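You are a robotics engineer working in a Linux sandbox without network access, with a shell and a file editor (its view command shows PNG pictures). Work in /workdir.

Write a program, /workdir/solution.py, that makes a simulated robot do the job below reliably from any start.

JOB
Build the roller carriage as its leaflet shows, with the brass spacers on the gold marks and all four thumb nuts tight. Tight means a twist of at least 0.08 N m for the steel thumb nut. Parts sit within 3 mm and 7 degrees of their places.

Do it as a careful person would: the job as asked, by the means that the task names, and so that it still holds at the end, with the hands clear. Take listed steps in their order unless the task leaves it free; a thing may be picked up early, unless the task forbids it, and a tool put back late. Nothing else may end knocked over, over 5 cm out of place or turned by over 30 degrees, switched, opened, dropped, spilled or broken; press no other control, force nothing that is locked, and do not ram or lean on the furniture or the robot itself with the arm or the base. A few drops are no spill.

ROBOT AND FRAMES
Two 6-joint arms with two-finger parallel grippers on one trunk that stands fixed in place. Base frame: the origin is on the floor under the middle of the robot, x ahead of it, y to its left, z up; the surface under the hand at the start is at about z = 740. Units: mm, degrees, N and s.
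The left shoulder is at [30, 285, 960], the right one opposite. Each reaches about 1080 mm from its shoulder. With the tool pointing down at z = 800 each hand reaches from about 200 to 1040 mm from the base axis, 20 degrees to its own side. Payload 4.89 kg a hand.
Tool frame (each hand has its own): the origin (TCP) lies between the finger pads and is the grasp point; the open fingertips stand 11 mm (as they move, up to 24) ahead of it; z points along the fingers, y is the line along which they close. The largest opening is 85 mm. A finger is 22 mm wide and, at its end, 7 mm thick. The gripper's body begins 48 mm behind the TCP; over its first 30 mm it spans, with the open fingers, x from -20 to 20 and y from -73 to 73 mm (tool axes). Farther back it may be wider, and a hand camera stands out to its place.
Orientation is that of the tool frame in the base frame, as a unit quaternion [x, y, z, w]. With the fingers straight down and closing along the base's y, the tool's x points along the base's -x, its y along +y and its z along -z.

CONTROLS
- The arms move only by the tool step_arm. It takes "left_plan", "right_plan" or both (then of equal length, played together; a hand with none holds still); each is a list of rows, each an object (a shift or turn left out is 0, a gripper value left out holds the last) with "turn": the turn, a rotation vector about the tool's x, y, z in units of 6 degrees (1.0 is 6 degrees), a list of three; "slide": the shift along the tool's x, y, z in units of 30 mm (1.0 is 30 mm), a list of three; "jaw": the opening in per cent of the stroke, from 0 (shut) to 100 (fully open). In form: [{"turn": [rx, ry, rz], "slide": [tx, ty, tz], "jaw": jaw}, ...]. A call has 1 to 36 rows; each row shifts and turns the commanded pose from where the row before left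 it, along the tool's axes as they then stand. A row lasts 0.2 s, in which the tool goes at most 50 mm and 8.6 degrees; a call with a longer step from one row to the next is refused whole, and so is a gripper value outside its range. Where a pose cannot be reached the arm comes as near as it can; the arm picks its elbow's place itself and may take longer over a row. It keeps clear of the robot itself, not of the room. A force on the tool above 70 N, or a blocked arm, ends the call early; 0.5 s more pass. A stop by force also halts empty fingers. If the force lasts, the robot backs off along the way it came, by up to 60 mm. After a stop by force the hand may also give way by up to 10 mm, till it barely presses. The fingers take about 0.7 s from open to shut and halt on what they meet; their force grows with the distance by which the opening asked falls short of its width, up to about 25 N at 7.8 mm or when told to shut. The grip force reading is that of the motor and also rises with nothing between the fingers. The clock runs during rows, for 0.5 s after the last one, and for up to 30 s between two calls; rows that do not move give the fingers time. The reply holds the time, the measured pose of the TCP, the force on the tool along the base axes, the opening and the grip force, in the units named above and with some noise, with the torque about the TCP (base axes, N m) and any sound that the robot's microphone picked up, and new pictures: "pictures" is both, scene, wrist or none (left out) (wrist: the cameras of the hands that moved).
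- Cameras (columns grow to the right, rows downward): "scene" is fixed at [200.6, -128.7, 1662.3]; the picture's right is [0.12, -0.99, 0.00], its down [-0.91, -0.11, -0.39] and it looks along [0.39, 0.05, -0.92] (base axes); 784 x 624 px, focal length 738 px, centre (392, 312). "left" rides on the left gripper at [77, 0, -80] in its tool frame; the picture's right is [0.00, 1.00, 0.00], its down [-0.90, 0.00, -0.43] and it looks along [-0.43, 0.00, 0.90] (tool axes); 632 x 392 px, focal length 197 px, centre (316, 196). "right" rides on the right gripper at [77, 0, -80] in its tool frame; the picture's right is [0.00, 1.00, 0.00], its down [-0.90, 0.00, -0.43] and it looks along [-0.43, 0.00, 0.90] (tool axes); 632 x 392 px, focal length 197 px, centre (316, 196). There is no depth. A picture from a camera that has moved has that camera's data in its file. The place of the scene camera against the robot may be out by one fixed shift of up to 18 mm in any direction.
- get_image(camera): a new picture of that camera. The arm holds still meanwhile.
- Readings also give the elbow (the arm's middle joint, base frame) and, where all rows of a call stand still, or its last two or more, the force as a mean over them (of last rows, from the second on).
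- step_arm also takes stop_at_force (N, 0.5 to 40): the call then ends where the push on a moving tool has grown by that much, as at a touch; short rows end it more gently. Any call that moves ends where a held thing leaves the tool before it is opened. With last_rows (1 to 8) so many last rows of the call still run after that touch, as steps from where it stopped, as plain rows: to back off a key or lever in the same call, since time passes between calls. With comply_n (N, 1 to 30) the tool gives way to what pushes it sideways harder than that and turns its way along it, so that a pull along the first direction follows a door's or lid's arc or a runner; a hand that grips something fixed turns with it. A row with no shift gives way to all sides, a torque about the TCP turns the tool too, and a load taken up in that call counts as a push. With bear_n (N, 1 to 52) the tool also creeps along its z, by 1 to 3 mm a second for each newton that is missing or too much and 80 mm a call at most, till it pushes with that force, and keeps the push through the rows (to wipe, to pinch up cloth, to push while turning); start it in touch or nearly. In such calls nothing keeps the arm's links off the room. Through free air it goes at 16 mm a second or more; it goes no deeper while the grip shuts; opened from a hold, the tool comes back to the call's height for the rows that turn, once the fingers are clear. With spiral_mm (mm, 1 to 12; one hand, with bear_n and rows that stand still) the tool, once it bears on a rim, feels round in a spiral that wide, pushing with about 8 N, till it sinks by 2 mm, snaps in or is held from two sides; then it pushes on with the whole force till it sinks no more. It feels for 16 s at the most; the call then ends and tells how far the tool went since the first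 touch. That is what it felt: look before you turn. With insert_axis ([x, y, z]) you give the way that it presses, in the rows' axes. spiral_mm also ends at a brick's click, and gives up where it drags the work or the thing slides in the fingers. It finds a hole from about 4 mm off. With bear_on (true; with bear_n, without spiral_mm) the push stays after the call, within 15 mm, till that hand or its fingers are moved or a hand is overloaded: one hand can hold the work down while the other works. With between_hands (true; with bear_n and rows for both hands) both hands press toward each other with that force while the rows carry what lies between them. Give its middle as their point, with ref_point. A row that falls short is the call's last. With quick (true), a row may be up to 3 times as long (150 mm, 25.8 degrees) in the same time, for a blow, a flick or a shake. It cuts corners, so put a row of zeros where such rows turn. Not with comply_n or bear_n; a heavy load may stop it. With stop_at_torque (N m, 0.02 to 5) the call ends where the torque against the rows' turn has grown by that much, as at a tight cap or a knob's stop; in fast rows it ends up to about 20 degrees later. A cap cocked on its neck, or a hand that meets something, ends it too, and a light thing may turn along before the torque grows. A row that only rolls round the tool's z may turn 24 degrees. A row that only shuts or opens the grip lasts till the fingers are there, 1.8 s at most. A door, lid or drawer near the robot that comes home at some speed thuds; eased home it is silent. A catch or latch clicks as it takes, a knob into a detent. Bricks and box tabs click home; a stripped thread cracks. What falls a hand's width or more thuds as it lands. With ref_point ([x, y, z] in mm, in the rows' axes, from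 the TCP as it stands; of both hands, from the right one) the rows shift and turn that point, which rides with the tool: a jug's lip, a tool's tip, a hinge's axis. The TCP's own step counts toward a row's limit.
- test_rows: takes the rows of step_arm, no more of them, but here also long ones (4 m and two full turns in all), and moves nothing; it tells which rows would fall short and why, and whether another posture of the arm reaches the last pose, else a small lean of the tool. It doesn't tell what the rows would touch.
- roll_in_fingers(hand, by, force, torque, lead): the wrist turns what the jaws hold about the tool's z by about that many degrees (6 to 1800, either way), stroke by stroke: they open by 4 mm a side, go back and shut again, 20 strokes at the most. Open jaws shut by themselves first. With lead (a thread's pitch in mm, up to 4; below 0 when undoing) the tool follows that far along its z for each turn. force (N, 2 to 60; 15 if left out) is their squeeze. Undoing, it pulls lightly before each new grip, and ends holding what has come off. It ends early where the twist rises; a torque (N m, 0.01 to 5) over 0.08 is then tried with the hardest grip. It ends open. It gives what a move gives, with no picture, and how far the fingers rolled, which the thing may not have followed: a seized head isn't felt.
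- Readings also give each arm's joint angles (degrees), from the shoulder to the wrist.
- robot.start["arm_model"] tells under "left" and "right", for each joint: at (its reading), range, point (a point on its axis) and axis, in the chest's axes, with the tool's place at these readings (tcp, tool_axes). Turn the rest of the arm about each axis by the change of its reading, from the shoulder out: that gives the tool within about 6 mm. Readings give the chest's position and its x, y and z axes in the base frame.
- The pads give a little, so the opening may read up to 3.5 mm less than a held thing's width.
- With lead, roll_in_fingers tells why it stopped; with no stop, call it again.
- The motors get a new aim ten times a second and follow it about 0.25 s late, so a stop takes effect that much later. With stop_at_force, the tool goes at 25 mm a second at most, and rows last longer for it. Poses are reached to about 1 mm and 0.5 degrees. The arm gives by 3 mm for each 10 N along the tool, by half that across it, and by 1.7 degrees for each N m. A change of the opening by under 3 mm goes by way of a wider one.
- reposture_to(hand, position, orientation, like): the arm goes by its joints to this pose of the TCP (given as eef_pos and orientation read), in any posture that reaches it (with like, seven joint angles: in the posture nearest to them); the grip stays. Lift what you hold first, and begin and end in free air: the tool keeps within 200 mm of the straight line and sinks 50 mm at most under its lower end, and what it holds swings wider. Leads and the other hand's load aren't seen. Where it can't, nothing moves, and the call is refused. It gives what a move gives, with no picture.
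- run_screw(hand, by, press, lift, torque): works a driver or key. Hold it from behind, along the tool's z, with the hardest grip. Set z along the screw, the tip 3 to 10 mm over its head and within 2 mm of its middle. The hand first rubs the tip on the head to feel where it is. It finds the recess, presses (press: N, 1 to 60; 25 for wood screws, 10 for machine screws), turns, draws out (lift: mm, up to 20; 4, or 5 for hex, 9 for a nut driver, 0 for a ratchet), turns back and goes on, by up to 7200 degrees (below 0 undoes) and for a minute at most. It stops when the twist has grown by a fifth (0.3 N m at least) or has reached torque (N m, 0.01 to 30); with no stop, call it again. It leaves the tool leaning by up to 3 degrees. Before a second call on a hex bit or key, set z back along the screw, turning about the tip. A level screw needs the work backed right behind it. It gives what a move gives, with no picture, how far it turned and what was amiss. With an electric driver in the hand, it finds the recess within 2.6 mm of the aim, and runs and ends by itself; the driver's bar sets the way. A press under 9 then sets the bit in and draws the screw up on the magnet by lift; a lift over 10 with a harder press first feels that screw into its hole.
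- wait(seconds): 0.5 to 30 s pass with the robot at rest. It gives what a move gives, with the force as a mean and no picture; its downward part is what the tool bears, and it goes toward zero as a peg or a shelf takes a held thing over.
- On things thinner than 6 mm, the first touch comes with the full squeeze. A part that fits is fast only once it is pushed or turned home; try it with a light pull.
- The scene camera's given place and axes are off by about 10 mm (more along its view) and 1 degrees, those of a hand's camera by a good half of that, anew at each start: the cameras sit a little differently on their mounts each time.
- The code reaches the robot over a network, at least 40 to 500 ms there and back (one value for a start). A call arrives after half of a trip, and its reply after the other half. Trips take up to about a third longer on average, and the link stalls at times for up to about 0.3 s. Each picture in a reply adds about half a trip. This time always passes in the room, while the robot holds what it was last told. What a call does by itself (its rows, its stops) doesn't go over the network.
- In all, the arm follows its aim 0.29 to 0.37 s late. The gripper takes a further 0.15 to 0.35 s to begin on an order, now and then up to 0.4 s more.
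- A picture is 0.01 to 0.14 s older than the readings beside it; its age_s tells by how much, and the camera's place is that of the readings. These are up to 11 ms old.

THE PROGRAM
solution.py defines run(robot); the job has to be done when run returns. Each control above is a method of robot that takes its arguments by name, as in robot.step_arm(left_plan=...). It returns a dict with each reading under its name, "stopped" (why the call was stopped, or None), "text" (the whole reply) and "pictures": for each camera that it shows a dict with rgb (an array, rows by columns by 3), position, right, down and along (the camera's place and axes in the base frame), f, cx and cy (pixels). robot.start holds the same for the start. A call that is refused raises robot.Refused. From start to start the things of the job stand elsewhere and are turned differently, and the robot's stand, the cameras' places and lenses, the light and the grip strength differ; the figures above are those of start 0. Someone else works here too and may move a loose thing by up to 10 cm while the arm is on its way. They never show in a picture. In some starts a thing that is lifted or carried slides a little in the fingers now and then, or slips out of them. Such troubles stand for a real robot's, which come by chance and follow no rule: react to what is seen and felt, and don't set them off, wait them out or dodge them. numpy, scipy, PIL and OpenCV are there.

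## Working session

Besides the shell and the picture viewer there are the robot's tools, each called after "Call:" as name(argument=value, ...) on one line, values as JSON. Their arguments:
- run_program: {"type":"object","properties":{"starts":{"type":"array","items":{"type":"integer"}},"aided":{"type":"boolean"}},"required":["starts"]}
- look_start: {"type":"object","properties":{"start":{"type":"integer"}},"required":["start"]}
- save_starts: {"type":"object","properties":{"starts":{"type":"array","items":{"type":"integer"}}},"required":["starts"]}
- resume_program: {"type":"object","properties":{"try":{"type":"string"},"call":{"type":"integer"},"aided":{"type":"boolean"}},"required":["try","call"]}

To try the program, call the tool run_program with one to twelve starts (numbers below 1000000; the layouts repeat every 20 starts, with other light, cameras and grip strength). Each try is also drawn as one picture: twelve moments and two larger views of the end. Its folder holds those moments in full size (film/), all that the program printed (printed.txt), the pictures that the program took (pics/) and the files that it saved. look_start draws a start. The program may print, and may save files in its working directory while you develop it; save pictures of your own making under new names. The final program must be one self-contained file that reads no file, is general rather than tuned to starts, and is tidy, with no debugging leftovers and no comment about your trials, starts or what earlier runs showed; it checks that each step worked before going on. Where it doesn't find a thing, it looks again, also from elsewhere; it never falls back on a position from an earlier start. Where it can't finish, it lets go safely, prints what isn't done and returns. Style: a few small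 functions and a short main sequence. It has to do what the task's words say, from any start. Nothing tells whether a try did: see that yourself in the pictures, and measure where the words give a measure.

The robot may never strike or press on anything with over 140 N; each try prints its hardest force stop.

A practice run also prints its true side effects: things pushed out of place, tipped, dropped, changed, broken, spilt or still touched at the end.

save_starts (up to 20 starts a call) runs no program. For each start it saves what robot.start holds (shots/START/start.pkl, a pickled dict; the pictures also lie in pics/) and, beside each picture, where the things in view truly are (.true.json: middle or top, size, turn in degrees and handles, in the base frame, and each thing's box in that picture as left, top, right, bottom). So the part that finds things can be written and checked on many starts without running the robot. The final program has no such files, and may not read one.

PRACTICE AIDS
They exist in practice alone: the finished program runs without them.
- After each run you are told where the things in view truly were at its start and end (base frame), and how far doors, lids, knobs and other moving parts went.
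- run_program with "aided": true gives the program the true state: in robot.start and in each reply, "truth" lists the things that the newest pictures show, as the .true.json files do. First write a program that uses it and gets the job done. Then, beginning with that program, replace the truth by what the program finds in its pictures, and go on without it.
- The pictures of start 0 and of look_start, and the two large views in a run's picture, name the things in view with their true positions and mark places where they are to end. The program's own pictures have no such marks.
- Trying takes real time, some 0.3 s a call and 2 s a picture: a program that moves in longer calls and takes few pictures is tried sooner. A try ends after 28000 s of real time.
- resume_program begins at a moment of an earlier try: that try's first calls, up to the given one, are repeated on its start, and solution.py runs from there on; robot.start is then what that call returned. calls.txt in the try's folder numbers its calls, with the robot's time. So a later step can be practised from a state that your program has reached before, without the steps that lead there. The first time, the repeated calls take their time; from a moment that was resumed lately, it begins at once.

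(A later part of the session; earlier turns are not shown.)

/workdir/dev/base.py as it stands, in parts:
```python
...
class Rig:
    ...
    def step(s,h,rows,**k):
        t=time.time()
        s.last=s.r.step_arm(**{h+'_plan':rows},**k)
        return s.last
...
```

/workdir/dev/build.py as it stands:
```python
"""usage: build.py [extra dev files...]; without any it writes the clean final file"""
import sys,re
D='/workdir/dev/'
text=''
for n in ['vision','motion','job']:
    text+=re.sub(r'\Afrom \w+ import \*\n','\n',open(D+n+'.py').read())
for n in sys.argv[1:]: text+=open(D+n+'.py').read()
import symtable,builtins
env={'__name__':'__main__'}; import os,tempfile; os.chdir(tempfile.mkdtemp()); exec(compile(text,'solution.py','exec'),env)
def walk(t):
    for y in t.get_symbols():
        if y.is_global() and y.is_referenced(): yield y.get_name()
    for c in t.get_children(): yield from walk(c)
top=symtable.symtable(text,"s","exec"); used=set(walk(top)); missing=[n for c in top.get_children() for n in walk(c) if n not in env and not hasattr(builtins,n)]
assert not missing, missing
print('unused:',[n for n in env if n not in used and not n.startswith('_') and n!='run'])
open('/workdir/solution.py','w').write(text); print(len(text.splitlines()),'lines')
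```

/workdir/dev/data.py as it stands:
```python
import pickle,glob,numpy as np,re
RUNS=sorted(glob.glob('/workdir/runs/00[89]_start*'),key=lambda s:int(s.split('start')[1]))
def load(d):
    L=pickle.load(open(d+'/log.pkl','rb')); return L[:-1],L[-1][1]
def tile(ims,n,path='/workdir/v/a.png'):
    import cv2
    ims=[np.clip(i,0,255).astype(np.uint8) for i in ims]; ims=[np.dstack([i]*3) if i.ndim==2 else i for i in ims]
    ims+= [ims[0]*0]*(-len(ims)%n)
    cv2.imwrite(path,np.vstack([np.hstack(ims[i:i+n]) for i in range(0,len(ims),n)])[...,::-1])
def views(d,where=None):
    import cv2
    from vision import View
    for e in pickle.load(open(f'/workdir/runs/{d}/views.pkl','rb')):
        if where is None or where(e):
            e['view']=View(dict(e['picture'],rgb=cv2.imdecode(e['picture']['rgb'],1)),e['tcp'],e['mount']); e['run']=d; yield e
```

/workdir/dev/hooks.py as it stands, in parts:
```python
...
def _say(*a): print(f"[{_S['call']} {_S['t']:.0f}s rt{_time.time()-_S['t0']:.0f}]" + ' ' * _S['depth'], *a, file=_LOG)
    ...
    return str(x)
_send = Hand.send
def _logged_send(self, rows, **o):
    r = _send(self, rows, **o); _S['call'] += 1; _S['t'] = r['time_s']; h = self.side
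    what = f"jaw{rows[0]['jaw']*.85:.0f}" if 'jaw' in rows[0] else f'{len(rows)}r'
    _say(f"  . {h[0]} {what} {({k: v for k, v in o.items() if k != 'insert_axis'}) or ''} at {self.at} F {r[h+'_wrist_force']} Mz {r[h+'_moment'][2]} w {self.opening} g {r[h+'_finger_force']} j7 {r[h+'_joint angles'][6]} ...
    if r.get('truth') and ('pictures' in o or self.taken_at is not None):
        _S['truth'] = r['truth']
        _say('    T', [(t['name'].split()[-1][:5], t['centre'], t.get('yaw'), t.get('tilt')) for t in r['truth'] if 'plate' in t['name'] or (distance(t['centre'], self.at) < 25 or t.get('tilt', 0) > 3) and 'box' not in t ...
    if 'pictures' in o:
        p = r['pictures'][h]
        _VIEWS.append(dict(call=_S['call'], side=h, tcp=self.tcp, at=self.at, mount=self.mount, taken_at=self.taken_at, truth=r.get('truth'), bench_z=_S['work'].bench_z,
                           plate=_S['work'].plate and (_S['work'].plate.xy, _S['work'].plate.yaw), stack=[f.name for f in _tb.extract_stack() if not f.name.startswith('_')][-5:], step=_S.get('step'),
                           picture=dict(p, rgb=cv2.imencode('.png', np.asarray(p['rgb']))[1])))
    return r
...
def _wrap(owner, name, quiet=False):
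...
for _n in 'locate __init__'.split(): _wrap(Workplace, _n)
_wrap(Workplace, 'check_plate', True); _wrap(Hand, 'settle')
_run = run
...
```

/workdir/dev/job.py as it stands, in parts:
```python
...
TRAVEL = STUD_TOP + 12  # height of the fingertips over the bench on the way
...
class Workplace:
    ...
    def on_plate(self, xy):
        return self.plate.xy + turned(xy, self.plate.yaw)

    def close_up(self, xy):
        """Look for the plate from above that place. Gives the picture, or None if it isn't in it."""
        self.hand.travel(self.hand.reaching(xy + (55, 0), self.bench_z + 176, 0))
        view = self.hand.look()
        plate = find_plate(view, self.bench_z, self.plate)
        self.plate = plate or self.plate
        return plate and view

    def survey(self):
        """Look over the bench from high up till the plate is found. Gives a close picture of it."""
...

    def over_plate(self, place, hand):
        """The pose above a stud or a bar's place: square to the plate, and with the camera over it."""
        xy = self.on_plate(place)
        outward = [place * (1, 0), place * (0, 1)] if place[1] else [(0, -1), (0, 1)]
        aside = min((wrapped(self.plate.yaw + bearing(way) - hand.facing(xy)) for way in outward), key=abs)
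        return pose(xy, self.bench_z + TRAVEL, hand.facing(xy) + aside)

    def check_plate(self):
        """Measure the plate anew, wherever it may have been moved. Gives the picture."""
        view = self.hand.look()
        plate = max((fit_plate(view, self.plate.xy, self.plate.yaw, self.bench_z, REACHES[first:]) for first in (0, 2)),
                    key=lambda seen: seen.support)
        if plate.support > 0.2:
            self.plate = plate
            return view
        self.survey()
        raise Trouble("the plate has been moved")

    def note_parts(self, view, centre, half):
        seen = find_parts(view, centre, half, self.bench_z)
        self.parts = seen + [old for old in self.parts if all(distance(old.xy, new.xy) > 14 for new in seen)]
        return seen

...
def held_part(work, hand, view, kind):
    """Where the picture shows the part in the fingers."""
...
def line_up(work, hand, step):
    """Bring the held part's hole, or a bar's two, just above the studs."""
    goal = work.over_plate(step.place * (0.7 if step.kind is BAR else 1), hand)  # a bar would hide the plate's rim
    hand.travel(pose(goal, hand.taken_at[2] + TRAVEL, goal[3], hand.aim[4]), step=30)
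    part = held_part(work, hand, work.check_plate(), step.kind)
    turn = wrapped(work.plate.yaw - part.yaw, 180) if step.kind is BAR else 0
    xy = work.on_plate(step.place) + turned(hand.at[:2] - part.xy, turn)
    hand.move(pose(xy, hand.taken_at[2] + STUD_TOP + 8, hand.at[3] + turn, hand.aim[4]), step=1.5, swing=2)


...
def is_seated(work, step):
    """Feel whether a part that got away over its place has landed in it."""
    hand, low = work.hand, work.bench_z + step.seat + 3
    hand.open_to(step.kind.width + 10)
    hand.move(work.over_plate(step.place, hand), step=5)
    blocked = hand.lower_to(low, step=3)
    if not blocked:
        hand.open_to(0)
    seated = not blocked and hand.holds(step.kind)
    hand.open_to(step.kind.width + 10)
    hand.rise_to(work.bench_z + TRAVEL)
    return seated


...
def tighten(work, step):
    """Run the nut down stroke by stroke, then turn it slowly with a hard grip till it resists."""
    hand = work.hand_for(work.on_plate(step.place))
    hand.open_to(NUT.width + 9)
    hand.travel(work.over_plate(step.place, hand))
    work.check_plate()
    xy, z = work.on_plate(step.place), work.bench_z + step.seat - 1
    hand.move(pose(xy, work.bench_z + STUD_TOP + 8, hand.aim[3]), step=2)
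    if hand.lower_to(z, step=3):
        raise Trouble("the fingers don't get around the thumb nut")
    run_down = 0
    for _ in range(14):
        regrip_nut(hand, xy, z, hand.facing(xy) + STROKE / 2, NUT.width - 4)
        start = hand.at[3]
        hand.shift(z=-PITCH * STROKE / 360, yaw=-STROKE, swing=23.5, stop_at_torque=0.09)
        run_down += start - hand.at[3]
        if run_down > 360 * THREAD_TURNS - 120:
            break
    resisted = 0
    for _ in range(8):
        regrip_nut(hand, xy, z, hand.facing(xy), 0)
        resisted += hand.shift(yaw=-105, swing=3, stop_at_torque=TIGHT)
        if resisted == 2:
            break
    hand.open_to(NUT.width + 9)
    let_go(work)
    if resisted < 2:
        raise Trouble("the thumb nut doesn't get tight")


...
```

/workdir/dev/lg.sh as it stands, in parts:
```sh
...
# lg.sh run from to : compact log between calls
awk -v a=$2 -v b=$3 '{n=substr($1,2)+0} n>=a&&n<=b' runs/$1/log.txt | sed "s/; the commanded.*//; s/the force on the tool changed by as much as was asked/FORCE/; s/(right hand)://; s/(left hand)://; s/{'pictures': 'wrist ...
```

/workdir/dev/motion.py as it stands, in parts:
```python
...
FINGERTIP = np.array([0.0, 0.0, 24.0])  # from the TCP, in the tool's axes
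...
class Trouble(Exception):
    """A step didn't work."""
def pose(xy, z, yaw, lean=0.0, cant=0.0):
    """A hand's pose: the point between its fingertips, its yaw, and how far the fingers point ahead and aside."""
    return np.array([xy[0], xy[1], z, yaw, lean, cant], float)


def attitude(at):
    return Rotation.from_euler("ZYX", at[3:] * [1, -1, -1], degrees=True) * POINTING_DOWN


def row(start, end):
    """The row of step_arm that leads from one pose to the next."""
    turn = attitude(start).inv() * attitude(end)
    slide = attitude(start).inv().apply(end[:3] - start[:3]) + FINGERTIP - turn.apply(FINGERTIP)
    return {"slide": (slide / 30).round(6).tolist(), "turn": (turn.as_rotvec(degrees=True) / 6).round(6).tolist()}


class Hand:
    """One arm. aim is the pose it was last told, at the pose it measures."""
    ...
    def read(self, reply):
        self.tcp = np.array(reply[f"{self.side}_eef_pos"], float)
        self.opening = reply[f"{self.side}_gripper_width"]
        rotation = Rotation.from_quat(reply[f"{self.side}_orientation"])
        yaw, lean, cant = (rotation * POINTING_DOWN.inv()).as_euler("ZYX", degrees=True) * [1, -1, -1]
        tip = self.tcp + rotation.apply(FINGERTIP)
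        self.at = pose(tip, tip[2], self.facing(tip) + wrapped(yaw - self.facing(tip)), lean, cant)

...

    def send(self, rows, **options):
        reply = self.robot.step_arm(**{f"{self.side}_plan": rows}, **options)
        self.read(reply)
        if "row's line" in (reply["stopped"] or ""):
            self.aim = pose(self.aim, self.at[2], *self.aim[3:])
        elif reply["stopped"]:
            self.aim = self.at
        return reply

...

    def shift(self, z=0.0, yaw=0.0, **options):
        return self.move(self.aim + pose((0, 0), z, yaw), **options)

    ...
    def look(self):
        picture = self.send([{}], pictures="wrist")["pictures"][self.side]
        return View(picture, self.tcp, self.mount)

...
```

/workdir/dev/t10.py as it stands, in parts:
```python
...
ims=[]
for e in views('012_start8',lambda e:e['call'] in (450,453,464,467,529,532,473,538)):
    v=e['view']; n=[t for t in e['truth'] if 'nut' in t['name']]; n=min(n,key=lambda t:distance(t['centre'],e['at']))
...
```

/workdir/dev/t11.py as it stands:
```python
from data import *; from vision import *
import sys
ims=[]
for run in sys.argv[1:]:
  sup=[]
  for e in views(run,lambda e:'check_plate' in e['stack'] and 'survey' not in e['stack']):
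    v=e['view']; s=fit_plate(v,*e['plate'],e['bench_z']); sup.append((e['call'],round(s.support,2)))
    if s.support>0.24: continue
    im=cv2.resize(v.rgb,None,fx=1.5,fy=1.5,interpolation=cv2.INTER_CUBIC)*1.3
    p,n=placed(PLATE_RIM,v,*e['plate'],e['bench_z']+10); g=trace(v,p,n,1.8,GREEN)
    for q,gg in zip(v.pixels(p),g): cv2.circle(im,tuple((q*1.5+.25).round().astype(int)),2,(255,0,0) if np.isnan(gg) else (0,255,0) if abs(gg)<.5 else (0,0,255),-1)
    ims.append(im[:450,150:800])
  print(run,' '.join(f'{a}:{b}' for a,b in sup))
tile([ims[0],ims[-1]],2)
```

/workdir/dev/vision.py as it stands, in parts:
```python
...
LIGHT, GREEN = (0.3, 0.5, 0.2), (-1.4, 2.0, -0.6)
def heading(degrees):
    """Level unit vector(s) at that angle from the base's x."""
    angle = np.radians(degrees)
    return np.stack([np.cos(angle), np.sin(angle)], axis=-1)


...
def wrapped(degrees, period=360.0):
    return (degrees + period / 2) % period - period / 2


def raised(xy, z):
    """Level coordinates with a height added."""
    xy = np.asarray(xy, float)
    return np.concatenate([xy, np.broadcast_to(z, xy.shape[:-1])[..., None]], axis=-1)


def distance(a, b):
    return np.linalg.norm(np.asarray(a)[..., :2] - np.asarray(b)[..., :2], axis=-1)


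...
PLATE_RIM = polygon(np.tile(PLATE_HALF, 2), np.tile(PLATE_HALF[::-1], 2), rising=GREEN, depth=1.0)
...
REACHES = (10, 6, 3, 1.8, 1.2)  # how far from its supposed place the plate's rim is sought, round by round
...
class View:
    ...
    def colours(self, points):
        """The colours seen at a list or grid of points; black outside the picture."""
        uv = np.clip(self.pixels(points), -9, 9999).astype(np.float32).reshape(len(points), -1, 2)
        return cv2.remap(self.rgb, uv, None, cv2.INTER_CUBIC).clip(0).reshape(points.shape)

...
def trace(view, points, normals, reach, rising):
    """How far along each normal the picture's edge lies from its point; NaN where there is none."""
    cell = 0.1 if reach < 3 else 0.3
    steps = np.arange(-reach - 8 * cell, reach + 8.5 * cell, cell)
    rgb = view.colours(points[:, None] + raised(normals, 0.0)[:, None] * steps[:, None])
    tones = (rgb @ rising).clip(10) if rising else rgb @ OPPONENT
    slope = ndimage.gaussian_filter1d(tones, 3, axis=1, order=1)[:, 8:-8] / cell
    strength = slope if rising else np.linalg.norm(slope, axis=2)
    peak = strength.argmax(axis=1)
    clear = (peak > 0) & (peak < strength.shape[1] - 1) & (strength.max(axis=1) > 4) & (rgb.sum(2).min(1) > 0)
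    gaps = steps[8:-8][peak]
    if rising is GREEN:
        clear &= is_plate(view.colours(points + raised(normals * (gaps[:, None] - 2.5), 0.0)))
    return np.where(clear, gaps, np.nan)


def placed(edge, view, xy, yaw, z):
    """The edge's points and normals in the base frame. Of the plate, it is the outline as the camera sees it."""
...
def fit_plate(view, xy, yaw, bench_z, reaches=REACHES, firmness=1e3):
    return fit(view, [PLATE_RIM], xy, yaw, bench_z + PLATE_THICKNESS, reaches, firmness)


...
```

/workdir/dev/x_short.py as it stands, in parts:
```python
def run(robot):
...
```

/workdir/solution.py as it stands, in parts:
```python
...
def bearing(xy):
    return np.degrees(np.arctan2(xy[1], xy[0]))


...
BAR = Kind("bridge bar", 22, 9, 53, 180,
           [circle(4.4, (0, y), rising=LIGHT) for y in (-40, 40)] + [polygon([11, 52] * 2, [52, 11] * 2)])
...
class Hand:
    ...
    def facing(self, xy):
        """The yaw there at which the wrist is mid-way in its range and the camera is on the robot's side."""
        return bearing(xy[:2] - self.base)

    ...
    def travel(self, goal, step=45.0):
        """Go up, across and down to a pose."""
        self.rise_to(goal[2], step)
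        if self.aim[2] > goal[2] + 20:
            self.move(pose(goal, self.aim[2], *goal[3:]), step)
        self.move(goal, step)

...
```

```bash
cd /workdir && d=$(ls -dt runs/* | head -1); echo $d; grep -v "^left_\|^chest\|^right_wrist_force\|^right_moment\|^right_elbow\|^right_gripper" $d/log.txt | cut -c1-420
```

```text
runs/015_start25
None | ['right hand out of reach, approached as far as the arm can: row 9 (row 9: joint 3 at its end (1 is at the shoulder); short by 18.0 mm and 0.0 degrees)', "right joints allow a turn about the tool's z of: [150.0, -190.0]"]
[ 803.    0. 1076.    0.    0.    0.] [-19.    -2.25  -3.2   -0.     0.23  -0.11]
None | ["right joints allow a turn about the tool's z of: [150.0, -190.0]"]
[803.   0. 916.   0.   0.   0.] [-17.5   -2.05  -2.8   -0.     0.23  -0.11]
None | ["right joints allow a turn about the tool's z of: [140.0, -200.0]"]
[500.   0. 916.   0.   0.   0.] [-15.31  -0.25  -3.6   -0.     0.46  -0.11]
None | ["right joints allow a turn about the tool's z of: [140.0, -200.0]"]
[ 500.    0. 1076.    0.    0.    0.] [-15.6   -1.85  -6.3   -0.     0.23  -0.11]
None | ["right joints allow a turn about the tool's z of: [150.0, -190.0]"]
[ 790.    0. 1076.    0.    0.    0.] [-18.4   -2.35  -3.2   -0.     0.23  -0.11]
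None | ["right joints allow a turn about the tool's z of: [140.0, -200.0]"]
[ 500.    0. 1076.    0.    0.    0.] [-18.61  -0.15  -2.    -0.     0.46  -0.11]
None | ['right hand out of reach, approached as far as the arm can: row 7 (row 7: joint 3 at its end (1 is at the shoulder); short by 7.0 mm and 0.0 degrees)', "right joints allow a turn about the tool's z of: [150.0, -190.0]"]
[ 900.    0. 1076.    0.    0.    0.] [-113.11   -1.66   -4.8    -0.      0.46   -0.34]
None | ["right joints allow a turn about the tool's z of: [130.0, -210.0]"]
[ 500.    0. 1076.    0.    0.    0.] [-116.56   -1.9    -7.9    -0.12    0.57   -0.23]
None | ["right joints allow a turn about the tool's z of: [130.0, -210.0]"]
time_s: 30.9
right_eef_pos: [500.0, -0.0, 1099.9]
right_orientation: [0.0, 1.0, -0.002, -0.002]
right_finger_force: 34.4
right_joint angles: [31.0, 14.1, 0.0, 80.2, 94.1, 90.1, 30.9]
None | ["right joints allow a turn about the tool's z of: [140.0, -200.0]"]
time_s: 32.7
right_eef_pos: [500.0, -0.0, 1099.8]
right_orientation: [0.0, 1.0, -0.002, -0.001]
right_finger_force: 34.6
right_joint angles: [31.0, 14.1, 0.0, 80.3, 94.2, 90.1, 31.0]
None | ["right joints allow a turn about the tool's z of: [150.0, -190.0]"]
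[703.   0. 916.   0.   0.   0.] [ 0.65  1.3  -1.2   0.11 -0.11 -0.  ]
None | ["right joints allow a turn about the tool's z of: [130.0, -210.0]"]
[400.   0. 916.   0.   0.   0.] [-0.76 -0.1   0.7   0.    0.34 -0.  ]
```

```bash
cd /workdir && python3 - <<'E'
p='dev/motion.py'; s=open(p).read()
old=s[s.index("    def send(self"):s.index("    def shift(self")]
new='''    def send(self, rows, goal=None, **options):
        reply = self.robot.step_arm(**{f"{self.side}_plan": rows}, **options)
        self.read(reply)
        if "row's line" in (reply["stopped"] or ""):
            self.aim = pose(self.aim, self.at[2], *self.aim[3:])
        elif reply["stopped"] or "out of reach" in reply["text"]:
            self.aim = self.at
        elif goal is not None:
            self.aim = goal
        return reply

    def settle(self):
        """Give the aim as an absolute pose, so that the errors of relative rows don't add up."""
        rotation = attitude(self.aim)
        self.read(self.robot.reposture_to(hand=self.side, position=(self.aim[:3] - rotation.apply(FINGERTIP)).tolist(),
                                          orientation=rotation.as_quat().tolist(), like=self.joints))

    def move(self, goal, step=45.0, swing=7.5, **stop):
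        """Go straight to a pose, by step mm and swing degrees a row. True if the stop asked for ended the move."""
        span = goal - self.aim
        count = int(max(np.linalg.norm(span[:3]) / step, np.linalg.norm(span[3:]) / swing)) + 1
        path = np.linspace(self.aim, goal, count + 1)
        for first in range(1, count + 1, 36):
            leg = [self.aim, *path[first:first + 36]]
            stopped = self.send([row(*pair) for pair in zip(leg, leg[1:])], leg[-1], **stop)["stopped"]
            if stopped and not stop:
                raise Trouble(stopped)
            if stopped:
                return True
        return False

'''
s=s.replace(old,new).replace("""        self.opening = reply[f"{self.side}_gripper_width"]
""","""        self.opening, self.joints = reply[f"{self.side}_gripper_width"], reply[f"{self.side}_joint angles"]
""")
open(p,'w').write(s)
p='dev/job.py'; s=open(p).read()
s=s.replace('''Gives the picture."""
        view = self.hand.look()
        plate = max(''','''Gives the picture."""
        self.hand.settle()
        view = self.hand.look()
        plate = max(''')
open(p,'w').write(s)
p='dev/hooks.py'; s=open(p).read()
s=s.replace("""def _logged_send(self, rows, **o):
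    r = _send(self, rows, **o);""","""_settle = Hand.settle
def _logged_settle(self):
    before = self.at - self.aim; _settle(self); _S['call'] += 1; _say('  . settle', before, self.at - self.aim)
Hand.settle = _logged_settle
def _logged_send(self, rows, goal=None, **o):
    r = _send(self, rows, goal, **o);""").replace("; _wrap(Hand, 'settle')","").replace("(r['stopped'] or '')[11:110])","(r['stopped'] or '')[11:110], *[l[:140] for l in r['text'].split('\\n') if not l.startswith(('left_', 'right_', 'chest', 'time', 'stopped', 'picture')) and 'joints allow' not in l and 'pics/' not in l])")
open(p,'w').write(s)
E
python3 dev/build.py hooks x_notight x_stats
```

```text
unused: []
894 lines
```

Call:
run_program(starts=[7,25], aided=true)

```text
start 7: the program ran to its end; ended at 671 s after 333 calls; force stops 0; side effects: none; picture: runs/016_start7/film.png
truly, at the start (base frame, mm): black carriage plate middle [628.0, 17.0, 770.0], turned -35.0 degrees; round spacer middle [582.0, 210.0, 746.0], turned 82.0 degrees; white guide roller middle [519.0, -80.0, 746.0], turned -76.0 degrees; round spacer middle [487.0, -119.0, 746.0], turned -146.0 degrees; white guide roller middle [377.0, -83.0, 746.0], turned -44.0 degrees; brass spacer middle [467.0, -59.0, 746.0], turned 129.0 degrees; white guide roller middle [532.0, -147.0, 746.0], turned -48.0 degrees; brass spacer middle [808.0, -194.0, 746.0], turned 19.0 degrees; white guide roller middle [742.0, -68.0, 746.0], turned -14.0 degrees; orange bridge bar middle [405.0, 18.0, 744.0], turned 98.0 degrees; orange bridge bar middle [700.0, -284.0, 744.0], turned -63.0 degrees; steel thumb nut middle [738.0, -150.0, 747.0], turned -113.0 degrees; steel thumb nut middle [537.0, 130.0,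 747.0], turned -52.0 degrees; steel thumb nut middle [797.0, -20.0, 747.0], turned -124.0 degrees; steel thumb nut middle [677.0, 158.0, 747.0], turned 89.0 degrees; roller carriage leaflet middle [873.0, 164.0, 873.0], turned -42.0 degrees
truly, at the end (base frame, mm): black carriage plate middle [627.0, 16.0, 770.0], turned -35.0 degrees; round spacer middle [576.0, 3.0, 756.0], turned 177.0 degrees; white guide roller middle [576.0, 3.0, 768.0], turned 28.0 degrees; round spacer middle [622.0, 69.0, 756.0], turned -132.0 degrees; brass spacer middle [631.0, -36.0, 756.0], turned 55.0 degrees; white guide roller middle [678.0, 29.0, 768.0], turned -20.0 degrees; brass spacer middle [678.0, 29.0, 756.0], turned 85.0 degrees; white guide roller middle [632.0, -36.0, 768.0], turned -80.0 degrees; orange bridge bar middle [599.0, 36.0, 778.0], turned 145.0 degrees; orange bridge bar middle [655.0, -3.0, 778.0], turned -35.0 degrees; steel thumb nut middle [576.0, 3.0, 796.0], turned 11.0 degrees; steel thumb nut middle [678.0, 29.0, 796.0], turned -48.0 degrees; steel thumb nut middle [622.0, 69.0, 796.0], turned -100.0 degrees; steel thumb nut middle [632.0, -36.0, 796.0], turned 11.0 degrees
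truly, parts that move: flat spares box inner wall turns from 90 (shut) to 0 (open) degrees: 0 at the start, 0 to 0 on the way, 0 at the end; flat spares box left front ear turns from 90 (shut) to 0 (open) degrees: -0 at the start, -0 to -0 on the way, -0 at the end
Trying again: stopped in row 1 (right hand): the held thing left the tool; the commanded pose is now the measured one.
calls 333 rt 802

start 25: the program ran to its end; ended at 872 s after 463 calls; force stops 0; side effects: none; picture: runs/016_start25/film.png
truly, at the start (base frame, mm): black carriage plate middle [755.0, -6.0, 770.0], turned 80.0 degrees; round spacer middle [478.0, 10.0, 746.0], turned 33.0 degrees; white guide roller middle [584.0, 86.0, 746.0], turned 78.0 degrees; round spacer middle [389.0, -16.0, 746.0], turned 25.0 degrees; white guide roller middle [487.0, 108.0, 746.0], turned -130.0 degrees; brass spacer middle [622.0, -242.0, 746.0], turned 84.0 degrees; white guide roller middle [556.0, -54.0, 746.0], turned -142.0 degrees; brass spacer middle [541.0, 30.0, 746.0], turned 108.0 degrees; white guide roller middle [676.0, -107.0, 746.0], turned 162.0 degrees; orange bridge bar middle [555.0, -141.0, 744.0], turned 27.0 degrees; orange bridge bar middle [723.0, -211.0, 744.0], turned -72.0 degrees; steel thumb nut middle [631.0, 207.0, 747.0], turned 93.0 degrees; steel thumb nut middle [615.0, 292.0, 747.0], turned 17.0 degrees; steel thumb nut middle [707.0, 122.0, 747.0], turned -74.0 degrees; steel thumb nut middle [911.0, -143.0, 747.0], turned -109.0 degrees; flat spares box right front ear middle [795.0, -364.0, 741.0], turned to -0.0 degrees (shut 90.0, open 0.0)
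truly, at the end (base frame, mm): black carriage plate middle [755.0, -6.0, 770.0], turned 79.0 degrees; round spacer middle [788.0, -46.0, 756.0], turned -28.0 degrees; white guide roller middle [721.0, 35.0, 768.0], turned 118.0 degrees; round spacer middle [709.0, -31.0, 756.0], turned 164.0 degrees; white guide roller middle [800.0, 21.0, 768.0], turned 169.0 degrees; brass spacer middle [721.0, 35.0, 756.0], turned 170.0 degrees; white guide roller middle [709.0, -31.0, 768.0], turned 87.0 degrees; brass spacer middle [800.0, 21.0, 756.0], turned 79.0 degrees; white guide roller middle [788.0, -46.0, 768.0], turned 122.0 degrees; orange bridge bar middle [748.0, -39.0, 778.0], turned -101.0 degrees; orange bridge bar middle [705.0, -276.0, 744.0], turned -70.0 degrees; steel thumb nut middle [631.0, 207.0, 747.0], turned 93.0 degrees; steel thumb nut middle [615.0, 292.0, 747.0], turned 17.0 degrees; steel thumb nut middle [707.0, 122.0, 747.0], turned -74.0 degrees; steel thumb nut middle [911.0, -143.0, 747.0], turned -109.0 degrees
truly, parts that move: flat spares box right front ear turns from 90 (shut) to 0 (open) degrees: -0 at the start, -0 to -0 on the way, -0 at the end; flat spares box inner wall turns from 90 (shut) to 0 (open) degrees: 0 at the start, 0 to 0 on the way, 0 at the end
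Trying again: the plate has been moved.
Trying again: the plate has been moved.
Trying again: the plate has been moved.
Trying again: the plate has been moved.
Trying again: the plate has been moved.
Trying again: the plate has been moved.
Trying again: the bridge bar isn't where it was.
Trying again: the plate has been moved.
Stopped: the bridge bar can't be put on. Not done: bridge bar, thumb nut, thumb nut, thumb nut, thumb nut.
calls 463 rt 932
```

```bash
cd /workdir && sed -i 's/s=fit_plate(v,\*e\[.plate.\],e\[.bench_z.\]);/s=max((fit_plate(v,*e["plate"],e["bench_z"],REACHES[k:]) for k in (0,2)),key=lambda s:s.support);/' dev/t11.py && python3 dev/t11.py 016_start7 016_start25; grep -h "settle" runs/016_start7/log.txt | sed 's/  */ /g' | head -5; cat > dev/ev.sh <<'E'
#!/bin/bash
# ev.sh run... : troubles with the truth next to them
for r in "$@"; do echo "== $r"; awk '/ T \[/{t=$0} / ! /{k=$1; if(k!=p){print substr($0,1,110); if($0~/slipped|left the tool|missed|seat/) print t}; p=k}' runs/$r/log.txt | sed "s/\.0\([],]\)/\1/g; s/  */ /g; s/('plate[^)]*), //" | cut -c1-220; done
E
chmod +x dev/ev.sh; dev/ev.sh 016_start7
```

```text
016_start7 42:0.94 67:0.85 84:0.94 115:0.88 132:0.88 160:0.88 177:0.84 202:0.79 219:0.5 243:0.47 269:0.5 286:0.49 303:0.5 327:0.5
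016_start25 46:0.85 63:0.86 86:0.75 103:0.74 120:0.85 137:0.57 154:0.58 173:0.59 190:0.35 207:0.08 245:0.17 283:0.15 321:0.14 359:0.08 397:0.17 442:0.12
[41 75s rt76] . settle [-2. -0.9 -0.7 -0.27 0.11 -0.04] [ 0.1 0.2 0.4 -0.27 0.11 -0.04]
[66 132s rt138] . settle [-0.09 -0.41 -1. -0.02 0. -0.26] [ 0.01 -0.41 0.2 -0.12 0. -0.26]
[83 166s rt171] . settle [-0.01 -1. 0.2 0.32 -0.07 0.14] [ 0.09 -0.19 -0. -0.15 -0.07 0.14]
[114 246s rt265] . settle [-0.94 0.41 -1.1 0.04 0.15 -0.05] [ 0.16 0.21 -0.3 -0.01 0.15 -0.05]
[131 280s rt299] . settle [-0.75 -0.23 -0.3 -0.24 0.07 0.22] [ 0.45 0.27 -0.2 -0.24 0.07 0.22]
== 016_start7
[147 313s rt330] ! line_up Trouble('stopped in row 1 (right hand): the held thing left the tool; the command
[147 313s rt330] T [('plate', [628, 17, 770], -35, 0)]
```

View /workdir/v/a.png

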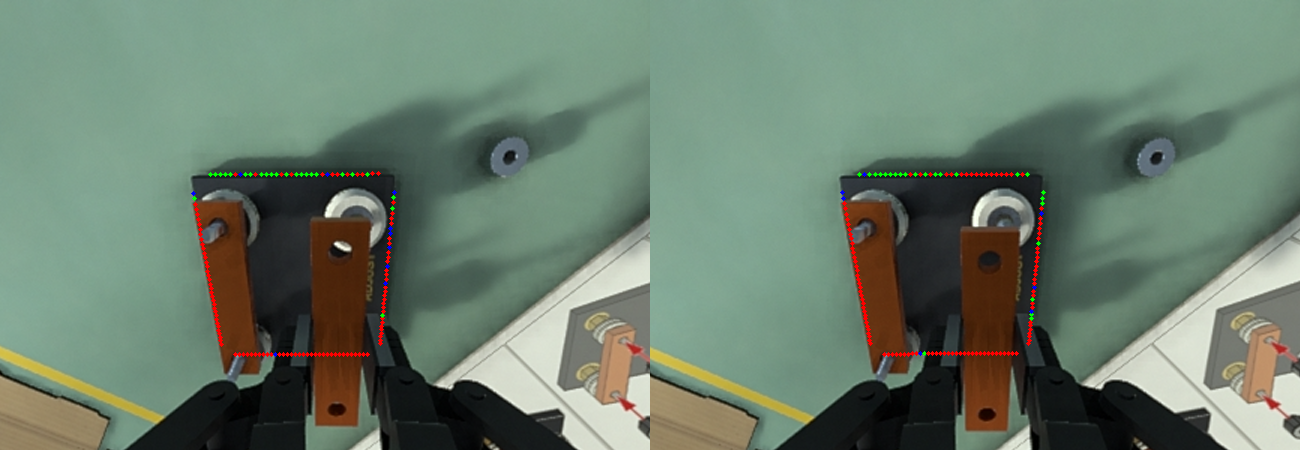

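```bash
cd /workdir && cat > dev/t12.py <<'E'
from data import *; import vision; from vision import *
import inspect
np.set_printoptions(suppress=True, precision=2, linewidth=250)
E=[e for r in ['010_start6','010_start8','012_start8','012_start11','016_start7','016_start25'] for e in views(r,lambda e:'check_plate' in e['stack'] and 'survey' not in e['stack'])]
e=[e for e in E if e['run']=='016_start25' and e['call']==207][0]; v=e['view']
p,n=placed(PLATE_RIM,v,*e['plate'],e['bench_z']+10)
for i in (10,20):
    c=v.colours(p[i]+raised(n[i]*np.arange(-4,5,1.)[:,None],0.)); print((c@GREEN).round(),c[:,1].round())
src=inspect.getsource(vision.trace)
for thr,clip,mix in [(4,10,GREEN),(2,10,GREEN),(2,5,GREEN),(1.5,3,GREEN),(3,10,(-1.3,2.15,-.55)),(3,10,(-1.2,2.3,-.5)),(2,10,(-1.3,2.15,-.55))]:
    exec(src.replace('> 4)',f'> {thr})').replace('clip(10)',f'clip({clip})'),vars(vision)); vision.GREEN=PLATE_RIM.rising=mix
    S=[];D=[];W=[]
    for e in E:
        t=[t for t in e['truth'] if 'plate' in t['name']][0]
        f=lambda xy:max((fit_plate(e['view'],xy,e['plate'][1],e['bench_z'],REACHES[k:]) for k in (0,2)),key=lambda s:s.support)
        s=f(e['plate'][0]); S.append(s.support); D.append(np.r_[s.xy-t['centre'][:2],wrapped(s.yaw-t['yaw'],180)])
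        w=f(e['plate'][0]+heading(37*len(S))*22); W.append(w.support if distance(w.xy,s.xy)>2 else 0)
    print(thr,clip,mix,'low',np.sort(S)[:6],'med',np.median(S).round(2),'rms',np.std(D,0),'max',abs(np.array(D)).max(0),'wrong',np.sort(W)[-3:])
E
python3 dev/t12.py
```

```text
[ 1.  3.  4.  7. 10. 12. 14. 15. 16.] [29. 30. 29. 33. 42. 33. 34. 34. 42.]
[ 2.  2.  2.  4.  9. 14. 15. 16. 18.] [28. 29. 28. 26. 33. 34. 37. 36. 42.]
4 10 (-1.4, 2.0, -0.6) low [0.01 0.06 0.06 0.08 0.08 0.08] med 0.54 rms [0.41 0.41 0.33] max [3.52 1.42 0.76] wrong [0.06 0.07 0.11]
2 10 (-1.4, 2.0, -0.6) low [0.04 0.06 0.07 0.08 0.08 0.1 ] med 0.54 rms [0.49 0.44 0.33] max [5.18 2.06 0.68] wrong [0.1  0.1  0.13]
2 5 (-1.4, 2.0, -0.6) low [0.03 0.06 0.06 0.06 0.07 0.08] med 0.53 rms [0.42 0.36 0.32] max [3.71 1.27 0.77] wrong [0.15 0.15 0.17]
1.5 3 (-1.4, 2.0, -0.6) low [0.03 0.06 0.06 0.06 0.08 0.08] med 0.54 rms [0.43 0.36 0.32] max [3.69 1.27 0.75] wrong [0.18 0.18 0.18]
3 10 (-1.3, 2.15, -0.55) low [0.03 0.04 0.04 0.06 0.07 0.07] med 0.54 rms [0.42 0.35 0.33] max [3.71 1.21 0.78] wrong [0.17 0.17 0.17]
3 10 (-1.2, 2.3, -0.5) low [0.03 0.04 0.04 0.04 0.06 0.08] med 0.53 rms [0.43 0.35 0.33] max [3.69 1.24 0.79] wrong [0.18 0.18 0.19]
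2 10 (-1.3, 2.15, -0.55) low [0.03 0.04 0.04 0.06 0.07 0.07] med 0.54 rms [0.46 0.36 0.33] max [4.38 1.62 0.78] wrong [0.18 0.18 0.18]
```

```bash
cd /workdir && python3 - <<'E'
p='dev/job.py'; s=open(p).read()
old=s[s.index("    def over_plate("):s.index("    def note_parts(")]
new='''    def look_over(self, place):
        """Bring the hand above a place on the plate, square to it and with the camera over it. Gives the picture."""
        hand, xy = self.hand, self.on_plate(place)
        outward = [place * (1, 0), place * (0, 1)] if place[1] else [(0, -1), (0, 1)]
        aside = min((wrapped(self.plate.yaw + bearing(way) - hand.facing(xy)) for way in outward), key=abs)
        _, _, z, _, lean, _ = pose(xy, self.bench_z, 0) if hand.taken_at is None else hand.taken_at
        hand.travel(pose(xy, z + TRAVEL, hand.facing(xy) + aside, lean), step=30)
        hand.settle()
        return hand.look()

    def check_plate(self, place):
        """Measure the plate anew from above that place, or else from farther off. Gives the picture from the place."""
        view = self.look_over(place)
        plate = max((fit_plate(view, self.plate.xy, self.plate.yaw, self.bench_z, REACHES[first:]) for first in (0, 2)),
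                    key=lambda seen: seen.support)
        if plate.support > 0.25:
            self.plate = plate
            return view
        if not self.close_up(self.plate.xy):
            self.survey()
        return self.look_over(place)

'''
s=s.replace(old,new)
s=s.replace("xy + (55, 0), self.bench_z + 176","xy + (72, 0), self.bench_z + 160")
s=s.replace("""    goal = work.over_plate(step.place * (0.7 if step.kind is BAR else 1), hand)  # a bar would hide the plate's rim
    hand.travel(pose(goal, hand.taken_at[2] + TRAVEL, goal[3], hand.aim[4]), step=30)
    part = held_part(work, hand, work.check_plate(), step.kind)
""","""    view = work.check_plate(step.place * (0.7 if step.kind is BAR else 1))  # a bar would hide the plate's rim
    part = held_part(work, hand, view, step.kind)
""")
s=s.replace("""    hand.move(work.over_plate(step.place, hand), step=5)
""","""    work.look_over(step.place)
""")
s=s.replace("""    hand.travel(work.over_plate(step.place, hand))
    work.check_plate()
""","""    work.check_plate(step.place)
""")
open(p,'w').write(s)
p='dev/hooks.py'; s=open(p).read()
s=s.replace("(distance(t['centre'], self.at) < 25 or t.get('tilt', 0) > 3) and 'box' not in t['name']])","(distance(t['centre'], self.at) < 25 or _news(t)) and 'box' not in t['name'] and 'leaf' not in t['name']])")
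s=s.replace("_send = Hand.send\n","""_SEEN = []
def _news(t):
    key = (t['name'], *np.round(np.array(t['centre']) / 5), t.get('tilt'))
    new = key not in _SEEN and t.get('tilt', 0) > 3; _SEEN.append(key)
    if new: _say('    NEW', t)
    return new
_send = Hand.send
""",1)
open(p,'w').write(s)
E
python3 dev/build.py hooks x_notight x_stats; grep -n "over_plate" solution.py
```

```text
unused: []
901 lines
```

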